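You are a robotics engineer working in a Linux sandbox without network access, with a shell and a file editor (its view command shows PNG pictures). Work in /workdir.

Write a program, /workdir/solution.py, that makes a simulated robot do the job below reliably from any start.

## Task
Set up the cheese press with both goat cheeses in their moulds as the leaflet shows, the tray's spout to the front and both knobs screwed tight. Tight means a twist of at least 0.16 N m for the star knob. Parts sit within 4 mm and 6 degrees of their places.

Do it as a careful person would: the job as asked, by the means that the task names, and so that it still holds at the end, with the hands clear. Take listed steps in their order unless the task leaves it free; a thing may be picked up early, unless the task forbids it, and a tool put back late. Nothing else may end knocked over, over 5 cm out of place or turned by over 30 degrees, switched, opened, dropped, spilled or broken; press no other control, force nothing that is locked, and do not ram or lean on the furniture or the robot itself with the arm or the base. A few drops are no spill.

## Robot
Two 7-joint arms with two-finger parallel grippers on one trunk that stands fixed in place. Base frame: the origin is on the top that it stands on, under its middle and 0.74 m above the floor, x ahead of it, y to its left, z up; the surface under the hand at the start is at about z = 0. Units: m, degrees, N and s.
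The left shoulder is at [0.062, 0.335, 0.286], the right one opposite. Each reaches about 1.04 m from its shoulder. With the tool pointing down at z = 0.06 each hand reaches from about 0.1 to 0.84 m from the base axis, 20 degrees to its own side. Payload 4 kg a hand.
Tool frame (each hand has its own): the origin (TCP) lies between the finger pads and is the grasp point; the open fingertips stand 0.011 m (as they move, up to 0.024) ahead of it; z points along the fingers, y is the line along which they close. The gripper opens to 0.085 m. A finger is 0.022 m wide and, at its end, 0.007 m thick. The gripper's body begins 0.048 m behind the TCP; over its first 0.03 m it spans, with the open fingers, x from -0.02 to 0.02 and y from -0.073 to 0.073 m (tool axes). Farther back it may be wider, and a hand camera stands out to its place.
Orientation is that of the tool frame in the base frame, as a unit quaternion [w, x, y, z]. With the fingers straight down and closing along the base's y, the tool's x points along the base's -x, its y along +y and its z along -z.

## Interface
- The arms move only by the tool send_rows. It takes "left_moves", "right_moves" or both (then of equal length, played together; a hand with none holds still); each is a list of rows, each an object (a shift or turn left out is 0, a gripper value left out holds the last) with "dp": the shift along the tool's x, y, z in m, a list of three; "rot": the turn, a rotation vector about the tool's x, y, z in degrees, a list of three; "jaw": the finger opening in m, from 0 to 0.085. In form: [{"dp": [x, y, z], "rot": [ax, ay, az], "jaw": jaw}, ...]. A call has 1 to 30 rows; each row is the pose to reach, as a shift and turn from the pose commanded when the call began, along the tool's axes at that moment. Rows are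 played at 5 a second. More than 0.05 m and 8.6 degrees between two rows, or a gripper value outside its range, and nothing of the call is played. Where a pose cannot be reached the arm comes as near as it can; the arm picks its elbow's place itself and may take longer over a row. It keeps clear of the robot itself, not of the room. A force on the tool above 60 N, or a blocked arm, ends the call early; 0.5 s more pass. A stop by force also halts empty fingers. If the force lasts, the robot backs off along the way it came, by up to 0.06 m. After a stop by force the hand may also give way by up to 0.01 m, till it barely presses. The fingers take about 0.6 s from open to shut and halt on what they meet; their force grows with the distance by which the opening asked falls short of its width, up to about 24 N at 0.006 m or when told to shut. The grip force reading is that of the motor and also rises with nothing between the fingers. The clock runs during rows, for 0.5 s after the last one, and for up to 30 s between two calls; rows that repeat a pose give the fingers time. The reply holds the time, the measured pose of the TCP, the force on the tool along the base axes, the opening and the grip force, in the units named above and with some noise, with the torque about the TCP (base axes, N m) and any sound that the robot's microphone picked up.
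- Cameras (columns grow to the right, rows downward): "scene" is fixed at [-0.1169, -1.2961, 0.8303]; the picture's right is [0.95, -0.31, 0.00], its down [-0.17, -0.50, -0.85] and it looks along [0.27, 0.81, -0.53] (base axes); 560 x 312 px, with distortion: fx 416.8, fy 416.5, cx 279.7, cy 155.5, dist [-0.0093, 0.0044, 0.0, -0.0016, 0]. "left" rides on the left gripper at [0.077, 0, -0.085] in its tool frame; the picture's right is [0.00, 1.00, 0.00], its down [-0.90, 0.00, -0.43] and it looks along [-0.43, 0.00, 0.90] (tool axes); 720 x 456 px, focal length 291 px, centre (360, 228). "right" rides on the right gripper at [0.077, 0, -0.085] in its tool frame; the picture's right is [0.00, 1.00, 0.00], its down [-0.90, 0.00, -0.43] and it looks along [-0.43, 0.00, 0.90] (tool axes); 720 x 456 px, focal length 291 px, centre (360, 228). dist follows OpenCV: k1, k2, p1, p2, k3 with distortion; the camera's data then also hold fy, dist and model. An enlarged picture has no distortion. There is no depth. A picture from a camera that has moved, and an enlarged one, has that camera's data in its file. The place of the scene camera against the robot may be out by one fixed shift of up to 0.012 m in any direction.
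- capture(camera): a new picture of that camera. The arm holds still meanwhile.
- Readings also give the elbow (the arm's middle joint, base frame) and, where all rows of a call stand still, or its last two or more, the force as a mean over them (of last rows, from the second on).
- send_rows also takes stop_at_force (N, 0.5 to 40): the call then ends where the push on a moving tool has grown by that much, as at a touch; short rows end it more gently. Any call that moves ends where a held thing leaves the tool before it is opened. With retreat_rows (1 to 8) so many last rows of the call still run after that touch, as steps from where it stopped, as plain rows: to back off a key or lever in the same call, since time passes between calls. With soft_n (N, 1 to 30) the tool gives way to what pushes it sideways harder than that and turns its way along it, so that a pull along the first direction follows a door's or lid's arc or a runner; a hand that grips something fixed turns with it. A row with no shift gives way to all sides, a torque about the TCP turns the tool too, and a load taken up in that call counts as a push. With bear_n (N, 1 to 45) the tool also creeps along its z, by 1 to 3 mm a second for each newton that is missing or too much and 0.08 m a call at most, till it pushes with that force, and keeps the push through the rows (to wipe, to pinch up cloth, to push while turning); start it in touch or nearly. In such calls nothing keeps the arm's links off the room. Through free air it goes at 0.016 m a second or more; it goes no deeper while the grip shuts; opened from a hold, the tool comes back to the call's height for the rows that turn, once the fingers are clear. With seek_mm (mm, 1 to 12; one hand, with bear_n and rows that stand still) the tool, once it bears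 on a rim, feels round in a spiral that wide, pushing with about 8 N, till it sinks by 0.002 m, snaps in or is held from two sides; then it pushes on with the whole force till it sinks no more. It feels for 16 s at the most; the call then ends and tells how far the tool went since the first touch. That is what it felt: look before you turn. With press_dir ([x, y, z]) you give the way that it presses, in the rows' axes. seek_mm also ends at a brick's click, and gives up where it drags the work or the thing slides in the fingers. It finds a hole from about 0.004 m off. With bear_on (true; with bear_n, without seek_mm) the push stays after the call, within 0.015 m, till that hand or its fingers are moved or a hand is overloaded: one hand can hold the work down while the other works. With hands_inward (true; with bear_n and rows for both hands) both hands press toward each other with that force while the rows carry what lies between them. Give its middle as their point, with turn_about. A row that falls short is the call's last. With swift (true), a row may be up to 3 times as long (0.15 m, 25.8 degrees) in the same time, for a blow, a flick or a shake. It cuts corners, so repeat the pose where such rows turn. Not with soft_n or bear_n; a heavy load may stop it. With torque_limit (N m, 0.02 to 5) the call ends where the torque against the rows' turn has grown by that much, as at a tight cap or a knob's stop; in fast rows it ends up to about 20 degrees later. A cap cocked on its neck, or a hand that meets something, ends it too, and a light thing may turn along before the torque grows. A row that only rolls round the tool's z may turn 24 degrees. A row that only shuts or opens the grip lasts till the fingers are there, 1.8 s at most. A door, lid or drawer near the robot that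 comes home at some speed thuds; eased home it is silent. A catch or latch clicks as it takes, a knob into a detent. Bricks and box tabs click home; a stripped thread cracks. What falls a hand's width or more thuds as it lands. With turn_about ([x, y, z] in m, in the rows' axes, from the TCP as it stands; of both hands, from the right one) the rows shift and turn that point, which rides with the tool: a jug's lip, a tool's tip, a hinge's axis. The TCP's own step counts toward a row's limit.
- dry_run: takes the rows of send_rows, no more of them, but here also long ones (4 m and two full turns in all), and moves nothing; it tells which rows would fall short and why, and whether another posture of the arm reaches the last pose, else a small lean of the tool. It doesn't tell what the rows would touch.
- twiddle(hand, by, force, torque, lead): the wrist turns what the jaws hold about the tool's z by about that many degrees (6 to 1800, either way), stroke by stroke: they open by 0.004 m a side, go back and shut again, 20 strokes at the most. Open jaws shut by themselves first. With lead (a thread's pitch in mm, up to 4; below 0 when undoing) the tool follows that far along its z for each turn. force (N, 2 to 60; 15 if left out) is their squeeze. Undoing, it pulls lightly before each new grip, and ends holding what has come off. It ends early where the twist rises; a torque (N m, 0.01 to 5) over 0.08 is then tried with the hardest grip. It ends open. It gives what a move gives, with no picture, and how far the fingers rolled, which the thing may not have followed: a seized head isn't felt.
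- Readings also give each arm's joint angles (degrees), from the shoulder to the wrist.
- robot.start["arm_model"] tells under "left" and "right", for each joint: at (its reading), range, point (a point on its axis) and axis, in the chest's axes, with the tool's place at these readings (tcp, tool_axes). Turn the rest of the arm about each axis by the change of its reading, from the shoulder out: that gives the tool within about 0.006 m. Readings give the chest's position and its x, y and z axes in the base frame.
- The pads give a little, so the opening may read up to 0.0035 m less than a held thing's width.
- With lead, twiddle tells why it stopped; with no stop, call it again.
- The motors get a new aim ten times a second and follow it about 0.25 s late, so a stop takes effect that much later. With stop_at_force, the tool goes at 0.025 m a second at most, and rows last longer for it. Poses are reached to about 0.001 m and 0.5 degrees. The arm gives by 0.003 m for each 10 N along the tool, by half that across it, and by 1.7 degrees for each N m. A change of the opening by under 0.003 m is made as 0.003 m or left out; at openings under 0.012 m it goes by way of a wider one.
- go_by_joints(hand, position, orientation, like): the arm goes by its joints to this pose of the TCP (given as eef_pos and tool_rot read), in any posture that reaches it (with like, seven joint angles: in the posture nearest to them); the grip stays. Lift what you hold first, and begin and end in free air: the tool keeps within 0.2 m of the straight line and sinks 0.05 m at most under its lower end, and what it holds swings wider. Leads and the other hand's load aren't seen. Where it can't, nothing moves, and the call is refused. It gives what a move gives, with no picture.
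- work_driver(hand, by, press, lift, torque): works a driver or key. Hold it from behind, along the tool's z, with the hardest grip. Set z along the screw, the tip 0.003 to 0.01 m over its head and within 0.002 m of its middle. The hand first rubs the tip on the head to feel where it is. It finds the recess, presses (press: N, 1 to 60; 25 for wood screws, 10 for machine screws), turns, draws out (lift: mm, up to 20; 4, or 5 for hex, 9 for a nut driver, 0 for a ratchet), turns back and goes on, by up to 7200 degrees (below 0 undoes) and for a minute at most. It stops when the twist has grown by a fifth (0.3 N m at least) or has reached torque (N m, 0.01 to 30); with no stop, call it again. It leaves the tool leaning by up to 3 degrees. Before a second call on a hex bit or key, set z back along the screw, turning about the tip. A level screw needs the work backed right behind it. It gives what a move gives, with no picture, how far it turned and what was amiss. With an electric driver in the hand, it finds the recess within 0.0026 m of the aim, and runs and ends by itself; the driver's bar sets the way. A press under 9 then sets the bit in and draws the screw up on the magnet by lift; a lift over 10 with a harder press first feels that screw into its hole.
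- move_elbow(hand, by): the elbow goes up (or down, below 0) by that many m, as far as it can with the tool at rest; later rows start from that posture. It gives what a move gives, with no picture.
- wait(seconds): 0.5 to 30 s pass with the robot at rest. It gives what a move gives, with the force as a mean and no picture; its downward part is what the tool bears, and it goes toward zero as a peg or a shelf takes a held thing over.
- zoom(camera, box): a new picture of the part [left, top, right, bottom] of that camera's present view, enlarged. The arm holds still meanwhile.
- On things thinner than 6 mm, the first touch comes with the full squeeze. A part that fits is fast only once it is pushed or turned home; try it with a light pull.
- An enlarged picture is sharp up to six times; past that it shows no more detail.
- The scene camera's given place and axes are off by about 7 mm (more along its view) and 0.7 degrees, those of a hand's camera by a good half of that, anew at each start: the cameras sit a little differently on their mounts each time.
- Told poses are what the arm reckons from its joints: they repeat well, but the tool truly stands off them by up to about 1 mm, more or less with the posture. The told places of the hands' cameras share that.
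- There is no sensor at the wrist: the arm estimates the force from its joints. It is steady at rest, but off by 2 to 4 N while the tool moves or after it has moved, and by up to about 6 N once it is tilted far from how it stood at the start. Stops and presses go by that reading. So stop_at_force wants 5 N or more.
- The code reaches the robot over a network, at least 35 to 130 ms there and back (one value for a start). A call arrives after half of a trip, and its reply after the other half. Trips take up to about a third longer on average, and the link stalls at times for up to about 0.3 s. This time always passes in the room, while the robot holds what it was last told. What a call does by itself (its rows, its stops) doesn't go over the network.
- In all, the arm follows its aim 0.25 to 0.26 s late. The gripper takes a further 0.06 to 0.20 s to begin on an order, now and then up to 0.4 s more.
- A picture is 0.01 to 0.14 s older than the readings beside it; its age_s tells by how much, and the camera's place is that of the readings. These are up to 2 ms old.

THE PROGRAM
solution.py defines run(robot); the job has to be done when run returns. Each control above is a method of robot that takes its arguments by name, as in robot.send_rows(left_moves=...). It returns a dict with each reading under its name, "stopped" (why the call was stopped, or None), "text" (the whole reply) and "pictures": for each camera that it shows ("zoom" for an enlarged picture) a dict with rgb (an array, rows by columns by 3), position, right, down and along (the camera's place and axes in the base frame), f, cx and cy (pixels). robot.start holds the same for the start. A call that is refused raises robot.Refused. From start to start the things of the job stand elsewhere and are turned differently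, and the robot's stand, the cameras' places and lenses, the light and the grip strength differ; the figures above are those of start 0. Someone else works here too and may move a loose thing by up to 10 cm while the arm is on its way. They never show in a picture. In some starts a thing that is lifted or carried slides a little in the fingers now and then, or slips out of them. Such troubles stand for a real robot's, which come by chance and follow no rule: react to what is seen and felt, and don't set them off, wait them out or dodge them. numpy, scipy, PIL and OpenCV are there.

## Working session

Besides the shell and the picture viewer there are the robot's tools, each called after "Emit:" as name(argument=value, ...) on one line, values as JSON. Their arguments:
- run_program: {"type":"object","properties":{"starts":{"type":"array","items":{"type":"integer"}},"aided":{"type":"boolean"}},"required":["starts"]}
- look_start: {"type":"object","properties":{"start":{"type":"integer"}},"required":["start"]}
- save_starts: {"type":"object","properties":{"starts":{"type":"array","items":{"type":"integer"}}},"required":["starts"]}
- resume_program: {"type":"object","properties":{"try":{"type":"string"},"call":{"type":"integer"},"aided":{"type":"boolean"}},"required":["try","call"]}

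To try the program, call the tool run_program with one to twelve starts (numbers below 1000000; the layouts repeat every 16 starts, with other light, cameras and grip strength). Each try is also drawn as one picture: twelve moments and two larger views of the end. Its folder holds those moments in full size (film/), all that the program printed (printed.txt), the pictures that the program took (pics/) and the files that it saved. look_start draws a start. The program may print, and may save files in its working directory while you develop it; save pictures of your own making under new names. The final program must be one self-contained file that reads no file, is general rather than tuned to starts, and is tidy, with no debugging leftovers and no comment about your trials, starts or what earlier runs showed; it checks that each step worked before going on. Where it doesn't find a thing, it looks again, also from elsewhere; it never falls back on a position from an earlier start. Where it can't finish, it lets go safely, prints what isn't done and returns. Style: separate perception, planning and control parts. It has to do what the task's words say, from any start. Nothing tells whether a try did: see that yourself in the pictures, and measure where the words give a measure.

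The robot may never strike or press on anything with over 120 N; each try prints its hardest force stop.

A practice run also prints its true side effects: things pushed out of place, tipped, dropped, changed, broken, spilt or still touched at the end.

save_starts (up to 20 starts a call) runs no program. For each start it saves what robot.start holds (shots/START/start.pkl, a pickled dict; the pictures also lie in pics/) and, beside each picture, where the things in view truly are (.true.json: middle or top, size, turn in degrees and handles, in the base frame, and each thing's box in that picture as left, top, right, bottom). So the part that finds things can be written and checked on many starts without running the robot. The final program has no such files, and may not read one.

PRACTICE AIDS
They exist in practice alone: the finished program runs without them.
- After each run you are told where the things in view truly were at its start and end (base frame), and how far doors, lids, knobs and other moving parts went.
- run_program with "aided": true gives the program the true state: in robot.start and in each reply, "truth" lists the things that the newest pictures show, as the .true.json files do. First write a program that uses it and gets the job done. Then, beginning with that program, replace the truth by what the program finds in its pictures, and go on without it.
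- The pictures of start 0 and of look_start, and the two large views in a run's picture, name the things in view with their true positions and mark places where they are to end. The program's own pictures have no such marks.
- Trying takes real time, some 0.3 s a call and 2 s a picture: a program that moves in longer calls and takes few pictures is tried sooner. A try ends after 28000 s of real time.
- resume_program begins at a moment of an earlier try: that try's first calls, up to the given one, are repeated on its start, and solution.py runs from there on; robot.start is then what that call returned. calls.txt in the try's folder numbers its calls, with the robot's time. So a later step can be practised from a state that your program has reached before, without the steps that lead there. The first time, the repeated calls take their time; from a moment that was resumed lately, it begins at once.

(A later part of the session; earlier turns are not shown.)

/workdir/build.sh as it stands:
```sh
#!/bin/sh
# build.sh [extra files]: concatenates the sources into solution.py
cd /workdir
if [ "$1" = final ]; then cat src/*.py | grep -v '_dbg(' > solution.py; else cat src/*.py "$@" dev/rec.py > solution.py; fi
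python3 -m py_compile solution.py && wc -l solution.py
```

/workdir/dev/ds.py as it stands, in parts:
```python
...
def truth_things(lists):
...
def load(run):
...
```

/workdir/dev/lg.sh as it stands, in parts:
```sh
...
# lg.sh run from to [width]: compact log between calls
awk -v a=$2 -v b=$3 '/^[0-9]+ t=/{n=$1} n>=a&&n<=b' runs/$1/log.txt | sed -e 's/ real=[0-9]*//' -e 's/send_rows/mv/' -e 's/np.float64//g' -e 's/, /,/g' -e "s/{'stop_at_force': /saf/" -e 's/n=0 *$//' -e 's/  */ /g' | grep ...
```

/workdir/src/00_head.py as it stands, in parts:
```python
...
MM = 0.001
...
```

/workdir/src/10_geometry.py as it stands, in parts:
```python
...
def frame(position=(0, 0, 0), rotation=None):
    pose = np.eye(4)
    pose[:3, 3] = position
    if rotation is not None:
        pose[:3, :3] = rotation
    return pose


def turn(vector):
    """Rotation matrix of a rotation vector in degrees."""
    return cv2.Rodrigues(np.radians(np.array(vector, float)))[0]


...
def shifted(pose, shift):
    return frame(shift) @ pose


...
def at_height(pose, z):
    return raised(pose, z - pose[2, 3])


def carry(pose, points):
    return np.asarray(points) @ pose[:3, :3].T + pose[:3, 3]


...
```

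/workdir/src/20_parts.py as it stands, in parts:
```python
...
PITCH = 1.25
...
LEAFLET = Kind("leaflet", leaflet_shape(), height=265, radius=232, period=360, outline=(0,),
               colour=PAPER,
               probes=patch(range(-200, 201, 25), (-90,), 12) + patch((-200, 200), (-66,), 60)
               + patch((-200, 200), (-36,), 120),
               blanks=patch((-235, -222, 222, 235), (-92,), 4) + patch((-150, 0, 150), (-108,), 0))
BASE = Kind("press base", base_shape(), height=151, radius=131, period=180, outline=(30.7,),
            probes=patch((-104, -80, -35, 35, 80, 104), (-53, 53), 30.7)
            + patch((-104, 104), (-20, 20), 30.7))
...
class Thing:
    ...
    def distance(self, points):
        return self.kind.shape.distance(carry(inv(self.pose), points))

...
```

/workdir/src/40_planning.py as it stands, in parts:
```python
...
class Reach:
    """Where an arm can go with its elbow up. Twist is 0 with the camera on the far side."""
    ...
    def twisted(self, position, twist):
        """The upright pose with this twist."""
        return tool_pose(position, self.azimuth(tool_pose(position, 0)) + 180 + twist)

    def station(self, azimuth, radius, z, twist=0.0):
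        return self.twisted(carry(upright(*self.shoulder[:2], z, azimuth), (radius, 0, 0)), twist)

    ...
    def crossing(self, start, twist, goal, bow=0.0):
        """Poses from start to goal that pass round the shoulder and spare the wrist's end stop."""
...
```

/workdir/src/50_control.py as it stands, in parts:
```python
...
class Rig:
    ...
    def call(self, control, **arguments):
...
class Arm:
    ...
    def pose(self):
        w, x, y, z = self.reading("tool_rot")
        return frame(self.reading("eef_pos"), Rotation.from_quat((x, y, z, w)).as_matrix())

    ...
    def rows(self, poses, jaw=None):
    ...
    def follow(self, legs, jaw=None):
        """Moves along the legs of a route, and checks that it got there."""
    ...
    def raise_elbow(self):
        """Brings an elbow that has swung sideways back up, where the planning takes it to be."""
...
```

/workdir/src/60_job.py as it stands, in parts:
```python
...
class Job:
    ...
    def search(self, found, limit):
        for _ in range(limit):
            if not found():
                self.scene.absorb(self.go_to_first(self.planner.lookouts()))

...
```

```bash
cd /workdir; for r in runs/017_*; do grep -B3 "twiddle.*1800" $r/log.txt | grep -E 'send_rows.*stop_at|twiddle' | sed -e 's/ real=[0-9]*//' -e "s/{'by': //" -e "s/, 'torque.*1.25}//" -e 's/F=.* j=/j=/' -e 's/n=[0-9]* *//' -e "s/{'stop.*6}//" | cut -c1-125; done
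cat > /tmp/exp.py <<'EOF'

def run(robot):
    job = Job(robot)
    arm = job.arms[1]
    for tw, by in ((0, 540), (-100, 540), (100, 540), (-100, 200)):
        goal = arm.reach.station(0, 0.4, 0.25, tw)
        arm.follow([arm.reach.crossing(arm.pose, arm.twist, goal)])
        print(tw, by, 'before', round(arm.twist), arm.joints)
        r = arm.rig.call("twiddle", hand=arm.name, by=float(by), torque=0.25, lead=PITCH)
        print('after', round(arm.twist), arm.joints, r['stopped'], r['text'][-300:], [k for k in r])
EOF
./build.sh /tmp/exp.py
```

```text
317 t=492.6 send_rows r  p=[325.2, -103.8, 173.3] j=[26, 17, -17, 116, 6, 49, 41] stopped in row 6 (right hand): the force on
318 t=562.4 twiddle r 1800.0 p=[325.2, -103.6, 170.3] j=[97, 47, 95, 118, -49, 74, -175] fingers rolled: 1000.0 strokes: 6
366 t=634.1 send_rows r  p=[316.5, -273.0, 172.7] j=[-3, 6, -16, 129, 2, 45, 72] stopped in row 5 (right hand): the force on 
367 t=699.0 twiddle r 1800.0 p=[316.2, -273.3, 169.7] j=[18, 6, 6, 130, 0, 44, -156] fingers rolled: 950.0 strokes: 6
318 t=488.9 send_rows l  p=[417.5, 258.9, 173.0] j=[-14, 21, -32, 112, 14, 51, -73] stopped in row 5 (left hand): the force o
319 t=554.5 twiddle l 1800.0 p=[417.6, 259.2, 169.4] j=[-39, 49, -87, 112, 53, 74, 175] fingers rolled: 1010.0 strokes: 6
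360 t=597.5 send_rows r  p=[303.4, 133.3, 174.6] j=[55, 36, -12, 81, 8, 64, -21] stopped in row 5 (right hand): the force on 
361 t=662.2 twiddle r 1800.0 p=[303.8, 132.2, 171.3] j=[83, 39, 36, 83, -24, 66, -175] fingers rolled: 900.0 strokes: 6
270 t=394.0 send_rows r  p=[654.1, -206.2, 174.0] j=[12, 47, 2, 60, -2, 73, -12] stopped in row 5 (right hand): the force on 
271 t=457.4 twiddle r 1800.0 p=[654.6, -205.6, 171.6] j=[29, 50, 39, 62, -29, 77, -166] fingers rolled: 890.0 strokes: 6
322 t=515.1 send_rows r  p=[582.3, -297.2, 172.7] j=[13, 36, 15, 83, -9, 62, -67] stopped in row 5 (right hand): the force on
323 t=577.5 twiddle r 1800.0 p=[582.1, -297.3, 170.7] j=[30, 42, 47, 84, -31, 68, -170] fingers rolled: 840.0 strokes: 6
352 t=617.4 send_rows r  p=[527.3, -137.3, 173.3] j=[24, 33, 3, 86, -2, 60, 88] stopped in row 5 (right hand): the force on t
353 t=683.4 twiddle r 1800.0 p=[528.1, -136.7, 170.0] j=[53, 42, 54, 88, -35, 69, -176] fingers rolled: 1010.0 strokes: 6
337 t=530.8 send_rows r  p=[413.3, -41.7, 172.8] j=[25, 29, -21, 96, 12, 56, 37] stopped in row 5 (right hand): the force on 
338 t=598.7 twiddle r 1800.0 p=[413.8, -40.1, 170.1] j=[78, 40, 64, 98, -39, 67, -176] fingers rolled: 980.0 strokes: 6
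366 t=636.5 send_rows r  p=[404.9, -209.2, 172.1] j=[32, 18, 16, 114, -6, 50, 75] stopped in row 5 (right hand): the force on
367 t=705.1 twiddle r 1800.0 p=[404.6, -209.3, 169.5] j=[73, 49, 93, 114, -50, 76, -176] fingers rolled: 1020.0 strokes: 6
285 t=444.4 send_rows r  p=[587.0, -295.0, 173.9] j=[8, 36, 7, 81, -5, 63, -3] stopped in row 5 (right hand): the force on th
286 t=508.1 twiddle r 1800.0 p=[586.6, -294.7, 170.5] j=[32, 43, 50, 83, -33, 69, -171] fingers rolled: 910.0 strokes: 6
276 t=419.7 send_rows r  p=[264.5, -77.5, 173.4] j=[34, 14, -20, 119, 7, 48, 11] stopped in row 5 (right hand): the force on 
277 t=483.2 twiddle r 1800.0 p=[265.0, -77.3, 171.3] j=[57, 13, 9, 120, -4, 47, -156] fingers rolled: 900.0 strokes: 6
319 t=538.4 send_rows r  p=[205.1, -238.3, 172.8] j=[38, -7, 6, 142, 1, 45, 37] stopped in row 5 (right hand): the force on t
320 t=601.7 twiddle r 1800.0 p=[205.0, -237.6, 169.1] j=[-7, -8, -34, 142, -6, 44, -154] fingers rolled: 920.0 strokes: 6
2099 solution.py
```

Emit:
run_program(starts=[0], aided=true)

```text
start 0: the program ran to its end; ended at 32 s after 8 calls; force stops 0; side effects: none; picture: runs/018_start0/film.png
truly, at the start (base frame, m): press base middle [0.321, -0.188, 0.076], turned 87.0 degrees; whey tray middle [0.406, 0.039, 0.009], turned -100.0 degrees; drain plate middle [0.495, -0.209, 0.014], turned -12.0 degrees; cheese mould middle [0.209, 0.083, 0.028], turned 110.0 degrees; fresh goat cheese middle [0.186, -0.569, 0.027], turned -97.0 degrees; wooden follower middle [0.384, -0.409, 0.022], turned 27.0 degrees; cheese mould middle [0.289, 0.177, 0.028], turned -61.0 degrees; fresh goat cheese middle [0.3, -0.602, 0.027], turned -97.0 degrees; wooden follower middle [0.506, -0.45,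 0.022], turned 32.0 degrees; press beam middle [0.127, -0.19, 0.009], turned -144.0 degrees; star knob middle [0.286, -0.401, 0.009], turned 161.0 degrees; star knob middle [0.202, -0.454, 0.009], turned -115.0 degrees; leaflet middle [0.612, 0.147, 0.133], turned -87.0 degrees
truly, at the end (base frame, m): press base middle [0.321, -0.188, 0.076], turned 87.0 degrees; whey tray middle [0.406, 0.039, 0.009], turned -100.0 degrees; drain plate middle [0.495, -0.209, 0.014], turned -12.0 degrees; cheese mould middle [0.209, 0.083, 0.028], turned 110.0 degrees; fresh goat cheese middle [0.186, -0.569, 0.027], turned -97.0 degrees; wooden follower middle [0.384, -0.409, 0.022], turned 27.0 degrees; cheese mould middle [0.289, 0.177, 0.028], turned -61.0 degrees; fresh goat cheese middle [0.3, -0.602, 0.027], turned -97.0 degrees; wooden follower middle [0.506, -0.45, 0.022], turned 32.0 degrees; press beam middle [0.127, -0.19, 0.009], turned -144.0 degrees; star knob middle [0.286, -0.401, 0.009], turned 161.0 degrees; star knob middle [0.202, -0.454, 0.009], turned -115.0 degrees; leaflet middle [0.612, 0.147, 0.133], turned -87.0 degrees; small cheese board middle [0.255, -0.597, 0.005], turned -97.0 degrees
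5.5, -102.3]
right_elbow: [0.1751, -0.35, 0.6899]
chest position: [-0.0, -0.0001, 0.2859]
chest axes: [[1.0, 0.0, 0.0], [0.0, 1.0, 0.0], [0.0, 0.0, 1.0]]
fingers rolled: 0.0
strokes: 0
stopped: the jaws are shut, and hold nothing ['stopped', 'text', 'clock', 'left_eef_pos', 'left_tool_rot', 'left_ft_force', 'left_mean force', 'left_ft_torque', 'left_gripper_width', 'left_grasp_force', 'left_joint angles', 'left_elbow', 'right_eef_pos', 'right_tool_rot', 'right_ft_force', 'right_mean force', 'right_ft_torque', 'right_gripper_width', 'right_grasp_force', 'right_joint angles', 'right_elbow', 'chest position', 'chest axes', 'fingers rolled', 'strokes', 'truth', 'pictures']
100 540 before 100 [-36.1, 23.1, -50.3, 97.7, 19.2, 68.1, 80.8]
after 100 [-36.0, 23.1, -50.2, 97.7, 19.2, 68.1, 80.8] the jaws are shut, and hold nothing grasp_force: 19.3
right_joint angles: [-36.0, 23.1, -50.2, 97.7, 19.2, 68.1, 80.8]
right_elbow: [0.1851, -0.4311, 0.675]
chest position: [-0.0, -0.0001, 0.2859]
chest axes: [[1.0, 0.0, 0.0], [0.0, 1.0, 0.0], [0.0, 0.0, 1.0]]
fingers rolled: 0.0
strokes: 0
stopped: the jaws are shut, and hold nothing ['stopped', 'text', 'clock', 'left_eef_pos', 'left_tool_rot', 'left_ft_force', 'left_mean force', 'left_ft_torque', 'left_gripper_width', 'left_grasp_force', 'left_joint angles', 'left_elbow', 'right_eef_pos', 'right_tool_rot', 'right_ft_force', 'right_mean force', 'right_ft_torque', 'right_gripper_width', 'right_grasp_force', 'right_joint angles', 'right_elbow', 'chest position', 'chest axes', 'fingers rolled', 'strokes', 'truth', 'pictures']
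-100 200 before -100 [-5.4, 16.0, -6.8, 98.8, 2.1, 65.2, -102.1]
after -100 [-5.4, 16.0, -6.8, 98.8, 2.1, 65.2, -102.0] the jaws are shut, and hold nothing grasp_force: 19.4
right_joint angles: [-5.4, 16.0, -6.8, 98.8, 2.1, 65.2, -102.0]
right_elbow: [0.1751, -0.3459, 0.6898]
chest position: [-0.0, -0.0001, 0.2859]
chest axes: [[1.0, 0.0, 0.0], [0.0, 1.0, 0.0], [0.0, 0.0, 1.0]]
fingers rolled: 0.0
strokes: 0
stopped: the jaws are shut, and hold nothing ['stopped', 'text', 'clock', 'left_eef_pos', 'left_tool_rot', 'left_ft_force', 'left_mean force', 'left_ft_torque', 'left_gripper_width', 'left_grasp_force', 'left_joint angles', 'left_elbow', 'right_eef_pos', 'right_tool_rot', 'right_ft_force', 'right_mean force', 'right_ft_torque', 'right_gripper_width', 'right_grasp_force', 'right_joint angles', 'right_elbow', 'chest position', 'chest axes', 'fingers rolled', 'strokes', 'truth', 'pictures']
setbacks: []
```

```bash
cd /workdir; ls shots | tr '\n' ' '; cat dev/t4.py; cat > /tmp/near.py <<'EOF'
exec(open('/workdir/dev/ds.py').read())
import os
for s in range(16):
    d=f'/workdir/shots/{s}'
    if not os.path.isdir(d): print(s,'none'); continue
    st=pickle.load(open(d+'/start.pkl','rb'))
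    L=[json.load(open(f)) for f in glob.glob(d+'/pics/*.true.json')]
    L=[l if isinstance(l,list) else l.get('things') for l in L]
    T=truth_things(L); R=[Reach(st,h) for h in('left','right')]
    out=[]
    for t in T:
        ds=[norm(t.pose[:2,3]-r.shoulder[:2]) for r in R]; i=np.argmin(ds); v=t.pose[:2,3]-R[i].shoulder[:2]
        if min(ds)<0.25: out.append(f"{t.kind.name[:5]} {'LR'[i]} r={min(ds)*1000:.0f} az={np.degrees(np.arctan2(v[1],v[0]))*(1 if i==0 else -1):.0f} far={max(ds)*1000:.0f}")
    b=[t for t in T if t.kind is BASE]; lf=[t for t in T if t.kind is LEAFLET]
    dd=lf[0].distance(carry(b[0].pose,[(.085,0,.24),(-.085,0,.24)])).min() if b and lf else -1
    print(s,len(T),'leaf %.0f'%(dd*1000),'|'.join(out))
EOF
python3 /tmp/near.py
```

```text
0 1 10 11 12 13 14 15 2 3 4 5 6 7 8 9 exec(open('/workdir/dev/ds.py').read())
def _dbg(*a): pass
class FA:
    def __init__(s,st,name,cam):
        s.name=name; s.reach=Reach(st,name); s.camera=cam; s.load=None; s.pose=tool_pose(st[name+'_eef_pos'],0); s.opening=OPEN
    @property
    def twist(s): return s.reach.twist(s.pose)
ims=[]
for s,run in sorted(survey_runs().items()):
    if len(sys.argv)>1 and str(s) not in sys.argv[1:]: continue
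    st,cams,V=load(run); TT=truth_things([v.st.get('truth') for v in V.values()]+[json.load(open(f'/workdir/shots/{s}/pics/000_scene.true.json'))['things']])
    arms=[FA(st,h,cams[h]) for h in('left','right')]
    sc=Scene([a.reach.shoulder for a in arms]); P=Planner(sc,arms); t0=time.time()
    for t in TT:
        if t.kind is BASE: sc.base=t
        elif t.kind is LEAFLET: sc.leaflet=t
        else: sc.loose.append(t)
    for v in V.values(): sc.table.absorb(v,sc.fixtures+sc.press)
    im=np.full((450,560,3),255,np.uint8); X=lambda p:(int(280-p[1]*300),int(340-p[0]*300))
    cv2.polylines(im,[np.array([X(p) for p in sc.table.corners])],True,(255,0,0))
    for p,b in zip(sc.table.spots,sc.table.bare):
        if b: cv2.circle(im,X(p),1,(255,200,200),-1)
    for t in sc.things():
        for p in carry(t.pose,t.kind.shape.points): cv2.circle(im,X(p),0,(0,0,0))
    for p in [a.reach.shoulder for a in arms]+[(0,0)]: cv2.circle(im,X(p),15,(0,128,0),1)
    out=[]
    fl=P.base_lookouts(); out.append(f'face{len(fl)}')
    for a in arms: out.append(a.name[0]+'cal'+str(int(P.calibration_poses(a,sc.base) is not None))); a.camera.calibrated=True
    def go(a,goal):
        legs=P.route(a,goal)
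        if not legs: out.append('NOROUTE'); a.pose=goal; return
        pk=next((q for q in P.parkings(a,legs[1][::3])[:6] if P.route(P.other(a),q) or out.append("nopark")),None)
        o=P.other(a)
        if pk is not None: o.pose=pk; cv2.circle(im,X(pk[:2,3]),4,(255,0,255),1); cv2.line(im,X(pk[:2,3]),X(o.reach.shoulder),(255,0,255))
        g=min(arm_gap(a.reach,p,o.reach,o.pose) for p in legs[1])
        if g<.2: out.append(f'gap{g:.2f}')
        if a.load: cv2.polylines(im,[np.array([X(p[:2,3]) for p in legs[1]])],False,(0,0,255) if a.name=='right' else (0,160,0))
        z=max(p[2,3] for p in legs[1])
        if a.load and z>.27: out.append(f'z{z:.2f}')
        a.pose=goal
    for kind in PARTS:
        n=0
        while sc.free_seats(kind) and n<5:
            n+=1; pk=P.picks(kind)
            if not pk: out.append('NOPICK '+kind.name); i=sc.free_seats(kind)[0]; sc.fitted[kind,i]=Thing(kind,sc.seat(kind,i)); continue
            p=pk[0]; a=p.arm; go(a,overhead(a.reach,p.pose,bulk(OPEN))); a.pose=p.pose; sc.loose.remove(p.thing); a.load=p.thing.at(inv(p.hold))
            pl=P.seatings(a,kind,p.hold) or P.asides(a,kind,p.hold)
            if not pl: out.append('NOPLACE '+kind.name); a.load=None; continue
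            c,i,pose=pl[0]; h=overhead(a.reach,pose,bulk(OPEN,a.load)) if i is None else P.sighting(a,pose); go(a,h); out.append("~%d"%(gap(h,pose)*100)) if gap(h,pose)>.01 else 0; a.pose=overhead(a.reach,pose,bulk(OPEN,a.load))
            out.append(f"{kind.name.split()[-1][:2]}:{a.name[0]}{p.cost:.1f}"+(f'/t{180-lean_of(p.pose):.0f}' if lean_of(p.pose)<179 else '')+('>aside' if i is None else ''))
            if i is None: sc.loose.append(Thing(kind,levelled(pose@a.load.pose,0))); cv2.circle(im,X(pose[:2,3]),6,(0,128,255),2)
            else: sc.fitted[kind,i]=Thing(kind,levelled(pose@a.load.pose,sc.seat(kind,i)[2,3]))
            a.load=None
    print(s,f'{time.time()-t0:.0f}s',' '.join(out)); cv2.putText(im,str(s),(5,20),0,.7,(0,0,0)); ims.append(im)
mont(ims,'/workdir/dev/a.png',4)
0 13 leaf 281 beam R r=155 az=-64 far=524|knob R r=237 az=17 far=765|knob R r=188 az=41 far=797
1 12 leaf -1000 chees R r=239 az=-39 far=544|beam L r=193 az=3 far=697
2 13 leaf 247 drain L r=234 az=-50 far=503|mould L r=227 az=-2 far=689|chees R r=238 az=50 far=857|beam R r=123 az=-21 far=627|knob R r=234 az=-22 far=612
3 13 leaf 280 beam R r=179 az=-24 far=609
4 12 leaf 265 mould L r=185 az=-22 far=615|knob R r=95 az=-5 far=658
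5 13 leaf 274 mould L r=218 az=-24 far=606|beam R r=207 az=-60 far=492|knob R r=206 az=-16 far=634
6 11 leaf -1000 follo R r=248 az=-33 far=566|chees R r=172 az=-69 far=503
7 13 leaf 308 press R r=245 az=-45 far=518|knob R r=248 az=8 far=735|knob R r=177 az=25 far=752
8 13 leaf 150 chees R r=165 az=-53 far=537|chees R r=196 az=-26 far=600|follo R r=195 az=-114 far=488|beam L r=121 az=-28 far=613
9 13 leaf 266 follo R r=135 az=-27 far=610|beam R r=230 az=-29 far=585
10 13 leaf 168 drain L r=229 az=-44 far=527|knob R r=230 az=-23 far=609
11 12 leaf -1000 chees R r=221 az=-59 far=484|beam L r=173 az=-45 far=552
12 13 leaf 240 drain L r=229 az=-50 far=506|beam R r=134 az=-39 far=584
13 12 leaf 208 mould L r=188 az=-33 far=578|follo R r=152 az=-51 far=550|knob R r=245 az=15 far=762
14 13 leaf 251 follo R r=187 az=12 far=724|beam R r=132 az=-70 far=538|knob R r=204 az=-12 far=647
15 13 leaf 269 mould L r=199 az=-26 far=600|follo R r=214 az=22 far=765|beam R r=204 az=-52 far=514
```

```bash
cd /workdir; cat > /tmp/exp.py <<'EOF'

def run(robot):
    import re
    job = Job(robot)
    L, R = job.arms
    out = open('out.txt', 'w')
    for park in (40, 100):
        goal = L.reach.station(park, 0.26, 0.42)
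        L.follow([L.reach.crossing(L.pose, L.twist, goal)]); L.raise_elbow()
        goal = R.reach.twisted(np.array((0.35, 0.1, 0.3)), 0)
        R.follow([R.reach.crossing(R.pose, R.twist, goal)], 0.056); R.raise_elbow()
        print('park', park, L.joints, R.joints, file=out)
        for az in (-70, -35, 0, 20):
            for lean in (0, 12, 24):
                line = []
                for tw in (-90, 0, 90, 155):
                    s = ''
                    for r in (95, 110, 125, 140, 160):
                        o = np.array([np.cos(np.radians(az)), np.sin(np.radians(az)), 0])
                        p = np.r_[L.reach.shoulder[:2], 0.025] + o * r * MM
                        pose = R.reach.twisted(p, tw)
                        pose[:3, :3] = turn(np.cross((0, 0, 1), o) * lean) @ pose[:3, :3]
                        col = [pose @ frame((0, 0, -d)) for d in (0.2, 0.15, 0.1, 0.05, 0)]
                        pre = R.reach.crossing(R.pose, R.twist, shifted(at_height(col[0], 0.3), o * 0.08))[6::6]
                        t = robot.dry_run(**R.rows(pre + col))['text']
                        m = re.search(r'fall short: row ([\d,]+) \(row \d+: (.*?);', t)
                        s += '.' if not m else (m[1][0] if 'other arm' in m[2] else 'J' if 'joint' in m[2] else '?')
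                        if m and s[-1] == '?': print(m[2], file=out)
                    line.append(s)
                print(az, lean, *line, file=out, flush=True)
EOF
./build.sh /tmp/exp.py
```

```text
2119 solution.py
```

Emit:
run_program(starts=[2], aided=true)

```text
start 2: the program ran to its end; ended at 87 s after 486 calls; force stops 0; side effects: none; picture: runs/019_start2/film.png
truly, at the start (base frame, m): press base middle [0.296, -0.069, 0.076], turned -164.0 degrees; whey tray middle [0.423, 0.158, 0.009], turned -76.0 degrees; drain plate middle [0.21, 0.15, 0.014], turned 155.0 degrees; cheese mould middle [0.287, 0.321, 0.028], turned -85.0 degrees; fresh goat cheese middle [0.213, -0.513, 0.027], turned -95.0 degrees; wooden follower middle [0.482, -0.014, 0.022], turned -66.0 degrees; cheese mould middle [0.443, 0.321, 0.028], turned -57.0 degrees; fresh goat cheese middle [0.285, -0.498, 0.027], turned -95.0 degrees; wooden follower middle [0.496, -0.141, 0.022], turned -171.0 degrees; press beam middle [0.175, -0.286, 0.009], turned 69.0 degrees; star knob middle [0.406, -0.296, 0.009], turned -109.0 degrees; star knob middle [0.277, -0.242, 0.009], turned -120.0 degrees; leaflet middle [0.653, 0.132, 0.133], turned -94.0 degrees
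truly, at the end (base frame, m): press base middle [0.296, -0.069, 0.076], turned -164.0 degrees; whey tray middle [0.423, 0.158, 0.009], turned -76.0 degrees; drain plate middle [0.21, 0.15, 0.014], turned 155.0 degrees; cheese mould middle [0.287, 0.321, 0.028], turned -85.0 degrees; fresh goat cheese middle [0.213, -0.513, 0.027], turned -95.0 degrees; wooden follower middle [0.482, -0.014, 0.022], turned -66.0 degrees; cheese mould middle [0.443, 0.321, 0.028], turned -57.0 degrees; fresh goat cheese middle [0.285, -0.498, 0.027], turned -95.0 degrees; wooden follower middle [0.496, -0.141, 0.022], turned -171.0 degrees; press beam middle [0.175, -0.286, 0.009], turned 69.0 degrees; star knob middle [0.406, -0.296, 0.009], turned -109.0 degrees; star knob middle [0.277, -0.242, 0.009], turned -120.0 degrees; leaflet middle [0.653, 0.132, 0.133], turned -94.0 degrees
setbacks: []
```

```bash
cd /workdir; uniq -c runs/019_start2/out.txt | cut -c1-150
```

```text
      1 park 40 [-42.7, -7.4, -1.7, 92.7, -0.3, 94.7, 0.8] [48.6, 30.3, -13.2, 67.9, 6.6, 82.6, -4.8]
      1 -70 0 ..... ..... ..... .....
      3 the arm would meet the robot's body
      1 -70 12 ?.... .?... ?.... .....
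      1 -70 24 ..... ..... ..... .....
      1 -35 0 ..... ..... ..... .....
      1 the arm would meet the robot's body
      1 -35 12 ..... ?.... ..... .....
      1 the arm would meet the robot's body
      1 -35 24 ..... ..... ..... ?....
      1 0 0 ..... ..... ..... .....
      3 the arm would meet the robot's body
      1 0 12 ...J. .?.J. ..?J. ?..J.
      1 0 24 ..... ..... ..... .....
      1 20 0 ..... ..... ..... .....
      1 20 12 ..... ..... ..... .....
      1 20 24 ..... ..... ..... .....
      1 park 100 [-65.6, -9.2, 27.8, 93.0, 4.3, 95.2, -6.3] [48.6, 30.4, -13.2, 67.7, 6.7, 82.6, -4.7]
      1 -70 0 ..... ..... ..... .....
      3 the arm would meet the robot's body
      1 -70 12 ?.... .?... ?.... .....
      1 -70 24 ..... ..... ..... .....
      1 -35 0 ..... ..... ..... .....
      1 the arm would meet the robot's body
      1 -35 12 ..... ?.... ..... .....
      1 the arm would meet the robot's body
      1 -35 24 ..... ..... ..... ?....
      1 0 0 ..... ..... ..... .....
      3 the arm would meet the robot's body
      1 0 12 ...J. .?.J. ..?J. ?..J.
      1 0 24 ..... ..... ..... .....
      1 20 0 ..... ..... ..... .....
      1 20 12 ..... ..... ..... .....
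      1 20 24 ..... ..... ..... .....
```

```bash
cd /workdir; grep dry_run runs/019_start2/log.txt | cut -d' ' -f7- | sed -e 's/[0-9]\.[0-9]*/X/g' | sort | uniq -c | sort -rn | head -12 | cut -c1-330; python3 - <<'EOF'
import pickle
for r in ('019_start2','017_start8'):
    st=pickle.load(open(f'/workdir/runs/{r}/start.pkl','rb')); print(st['chest position'], st['chest axes'], st['arm_model']['left']['point'][:3])
EOF
```

```text
    205  every row is in reach
     19  right hand would fall short: row 4, 5, 6, 7, 8 (row 4: the arm would meet the other arm; short by X m and X degrees; no clear posture reaches the last pose from here; it does with the tool turned by [X, 1X, X] degrees about the base axes)
     16  right hand would fall short: row 3, 4, 5 (row 3: joint 4 at its end (1 is at the shoulder); short by X m and 1X degrees; another posture of the arm reaches the last pose)
     15  right hand would fall short: row 4, 5, 6, 7, 8 (row 4: the arm would meet the other arm; short by X m and X degrees; another posture of the arm reaches the last pose)
     10  right hand would fall short: row 3, 4, 5, 6, 7, 8 (row 3: joint 4 at its end (1 is at the shoulder); short by X m and 5X degrees; no clear posture reaches the last pose from here; it does with the tool turned by [2X, X, -1X] degrees about the base 
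     10  right hand would fall short: row 3, 4, 5 (row 3: joint 4 at its end (1 is at the shoulder); short by X m and X degrees; another posture of the arm reaches the last pose)
      8  right hand would fall short: row 4, 5, 6, 7, 8 (row 4: the arm would meet the other arm; short by X m and X degrees; no clear posture reaches the last pose from here; it does with the tool turned by [X, 3X, X] degrees about the base axes)
      8  right hand would fall short: row 4 (row 4: joint 4 at its end (1 is at the shoulder); short by X m and X degrees; another posture of the arm reaches the last pose)
      8  right hand would fall short: row 3, 4, 5, 6, 7, 8 (row 3: joint 4 at its end (1 is at the shoulder); short by X m and X degrees; no clear posture reaches the last pose from here)
      8  right hand would fall short: row 3, 4, 5, 6 (row 3: joint 4 at its end (1 is at the shoulder); short by X m and 2X degrees; another posture of the arm reaches the last pose)
      8  right hand would fall short: row 3, 4 (row 3: joint 4 at its end (1 is at the shoulder); short by X m and X degrees; another posture of the arm reaches the last pose)
      8  right hand would fall short: row 2, 3, 4, 5, 6, 7, 8 (row 2: joint 4 at its end (1 is at the shoulder); short by X m and 1X degrees; no clear posture reaches the last pose from here; it does with the tool turned by [2X, -X, -1X] degrees about the b
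[0.0001, -0.0001, 0.2858] [[1.0, 0.0004, 0.0], [-0.0004, 1.0, 0.0], [0.0, 0.0, 1.0]] [[0.06, 0.33, -0.1283], [0.0565, 0.3341, 0.0], [0.1445, 0.4188, 0.1714]]
[0.0, -0.0001, 0.2857] [[1.0, -0.0002, 0.0], [0.0002, 1.0, 0.0], [0.0, 0.0, 1.0]] [[0.06, 0.33, -0.1283], [0.0584, 0.3351, 0.0], [0.1483, 0.3708, 0.1869]]
```

```bash
cd /workdir; python3 - <<'EOF'
import re
L=[l for l in open('runs/019_start2/log.txt') if ' dry_run ' in l]; it=iter(L); print(len(L))
for park in (40,100):
  for az in (-70,-35,0,20):
    for lean in (0,12,24):
        line=[]
        for tw in (-90,0,90,155):
            s=''
            for r in (95,110,125,140,160):
                t=next(it); m=re.search(r'fall short: row ([\d, ]+) \(row \d+: (.*?);',t)
                if not m: s+='.'
                else:
                    rows=[int(x) for x in m[1].split(',')]
                    s+= ('X' if 8 in rows else 'x') if 'other arm' in m[2] else ('B' if 8 in rows else 'b') if 'body' in m[2] else ('J' if 8 in rows else 'j')
            line.append(s)
        print(park,az,lean,*line)
EOF
```

```text
480
40 -70 0 XXX.. XXXX. XXX.. X....
40 -70 12 B.... XB... B.... .....
40 -70 24 ..... ..... ..... .....
40 -35 0 XX... XXX.. XXXX. XXX..
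40 -35 12 ..... B.... X.... B....
40 -35 24 ..... ..... ..... B....
40 0 0 XX... XXX.. XXXX. XXX..
40 0 12 ...jj BB.jj XXBjj B..jj
40 0 24 jjjjj Jjjjj Jjjjj jjjjj
40 20 0 XJJjj BJJjj BJJJj XJJJj
40 20 12 jjJJJ JjJJJ JJJJJ JjJJJ
40 20 24 JJJJJ JJJJJ JJJJJ JJJJJ
100 -70 0 XXX.. XXXX. XXX.. X....
100 -70 12 B.... XB... B.... .....
100 -70 24 ..... ..... ..... .....
100 -35 0 XX... XXX.. XXXX. XXX..
100 -35 12 ..... B.... X.... B....
100 -35 24 ..... ..... ..... B....
100 0 0 XX... XXX.. XXXXX XXX..
100 0 12 ...jj BB.jj XXBjj B..jj
100 0 24 jjjjj Jjjjj Jjjjj Jjjjj
100 20 0 XJJjj BJJjj BJJJj XJJJj
100 20 12 jjJJJ JjJJJ JJJJJ JjJJJ
100 20 24 JJJJJ JJJJJ JJJJJ JJJJJ
```

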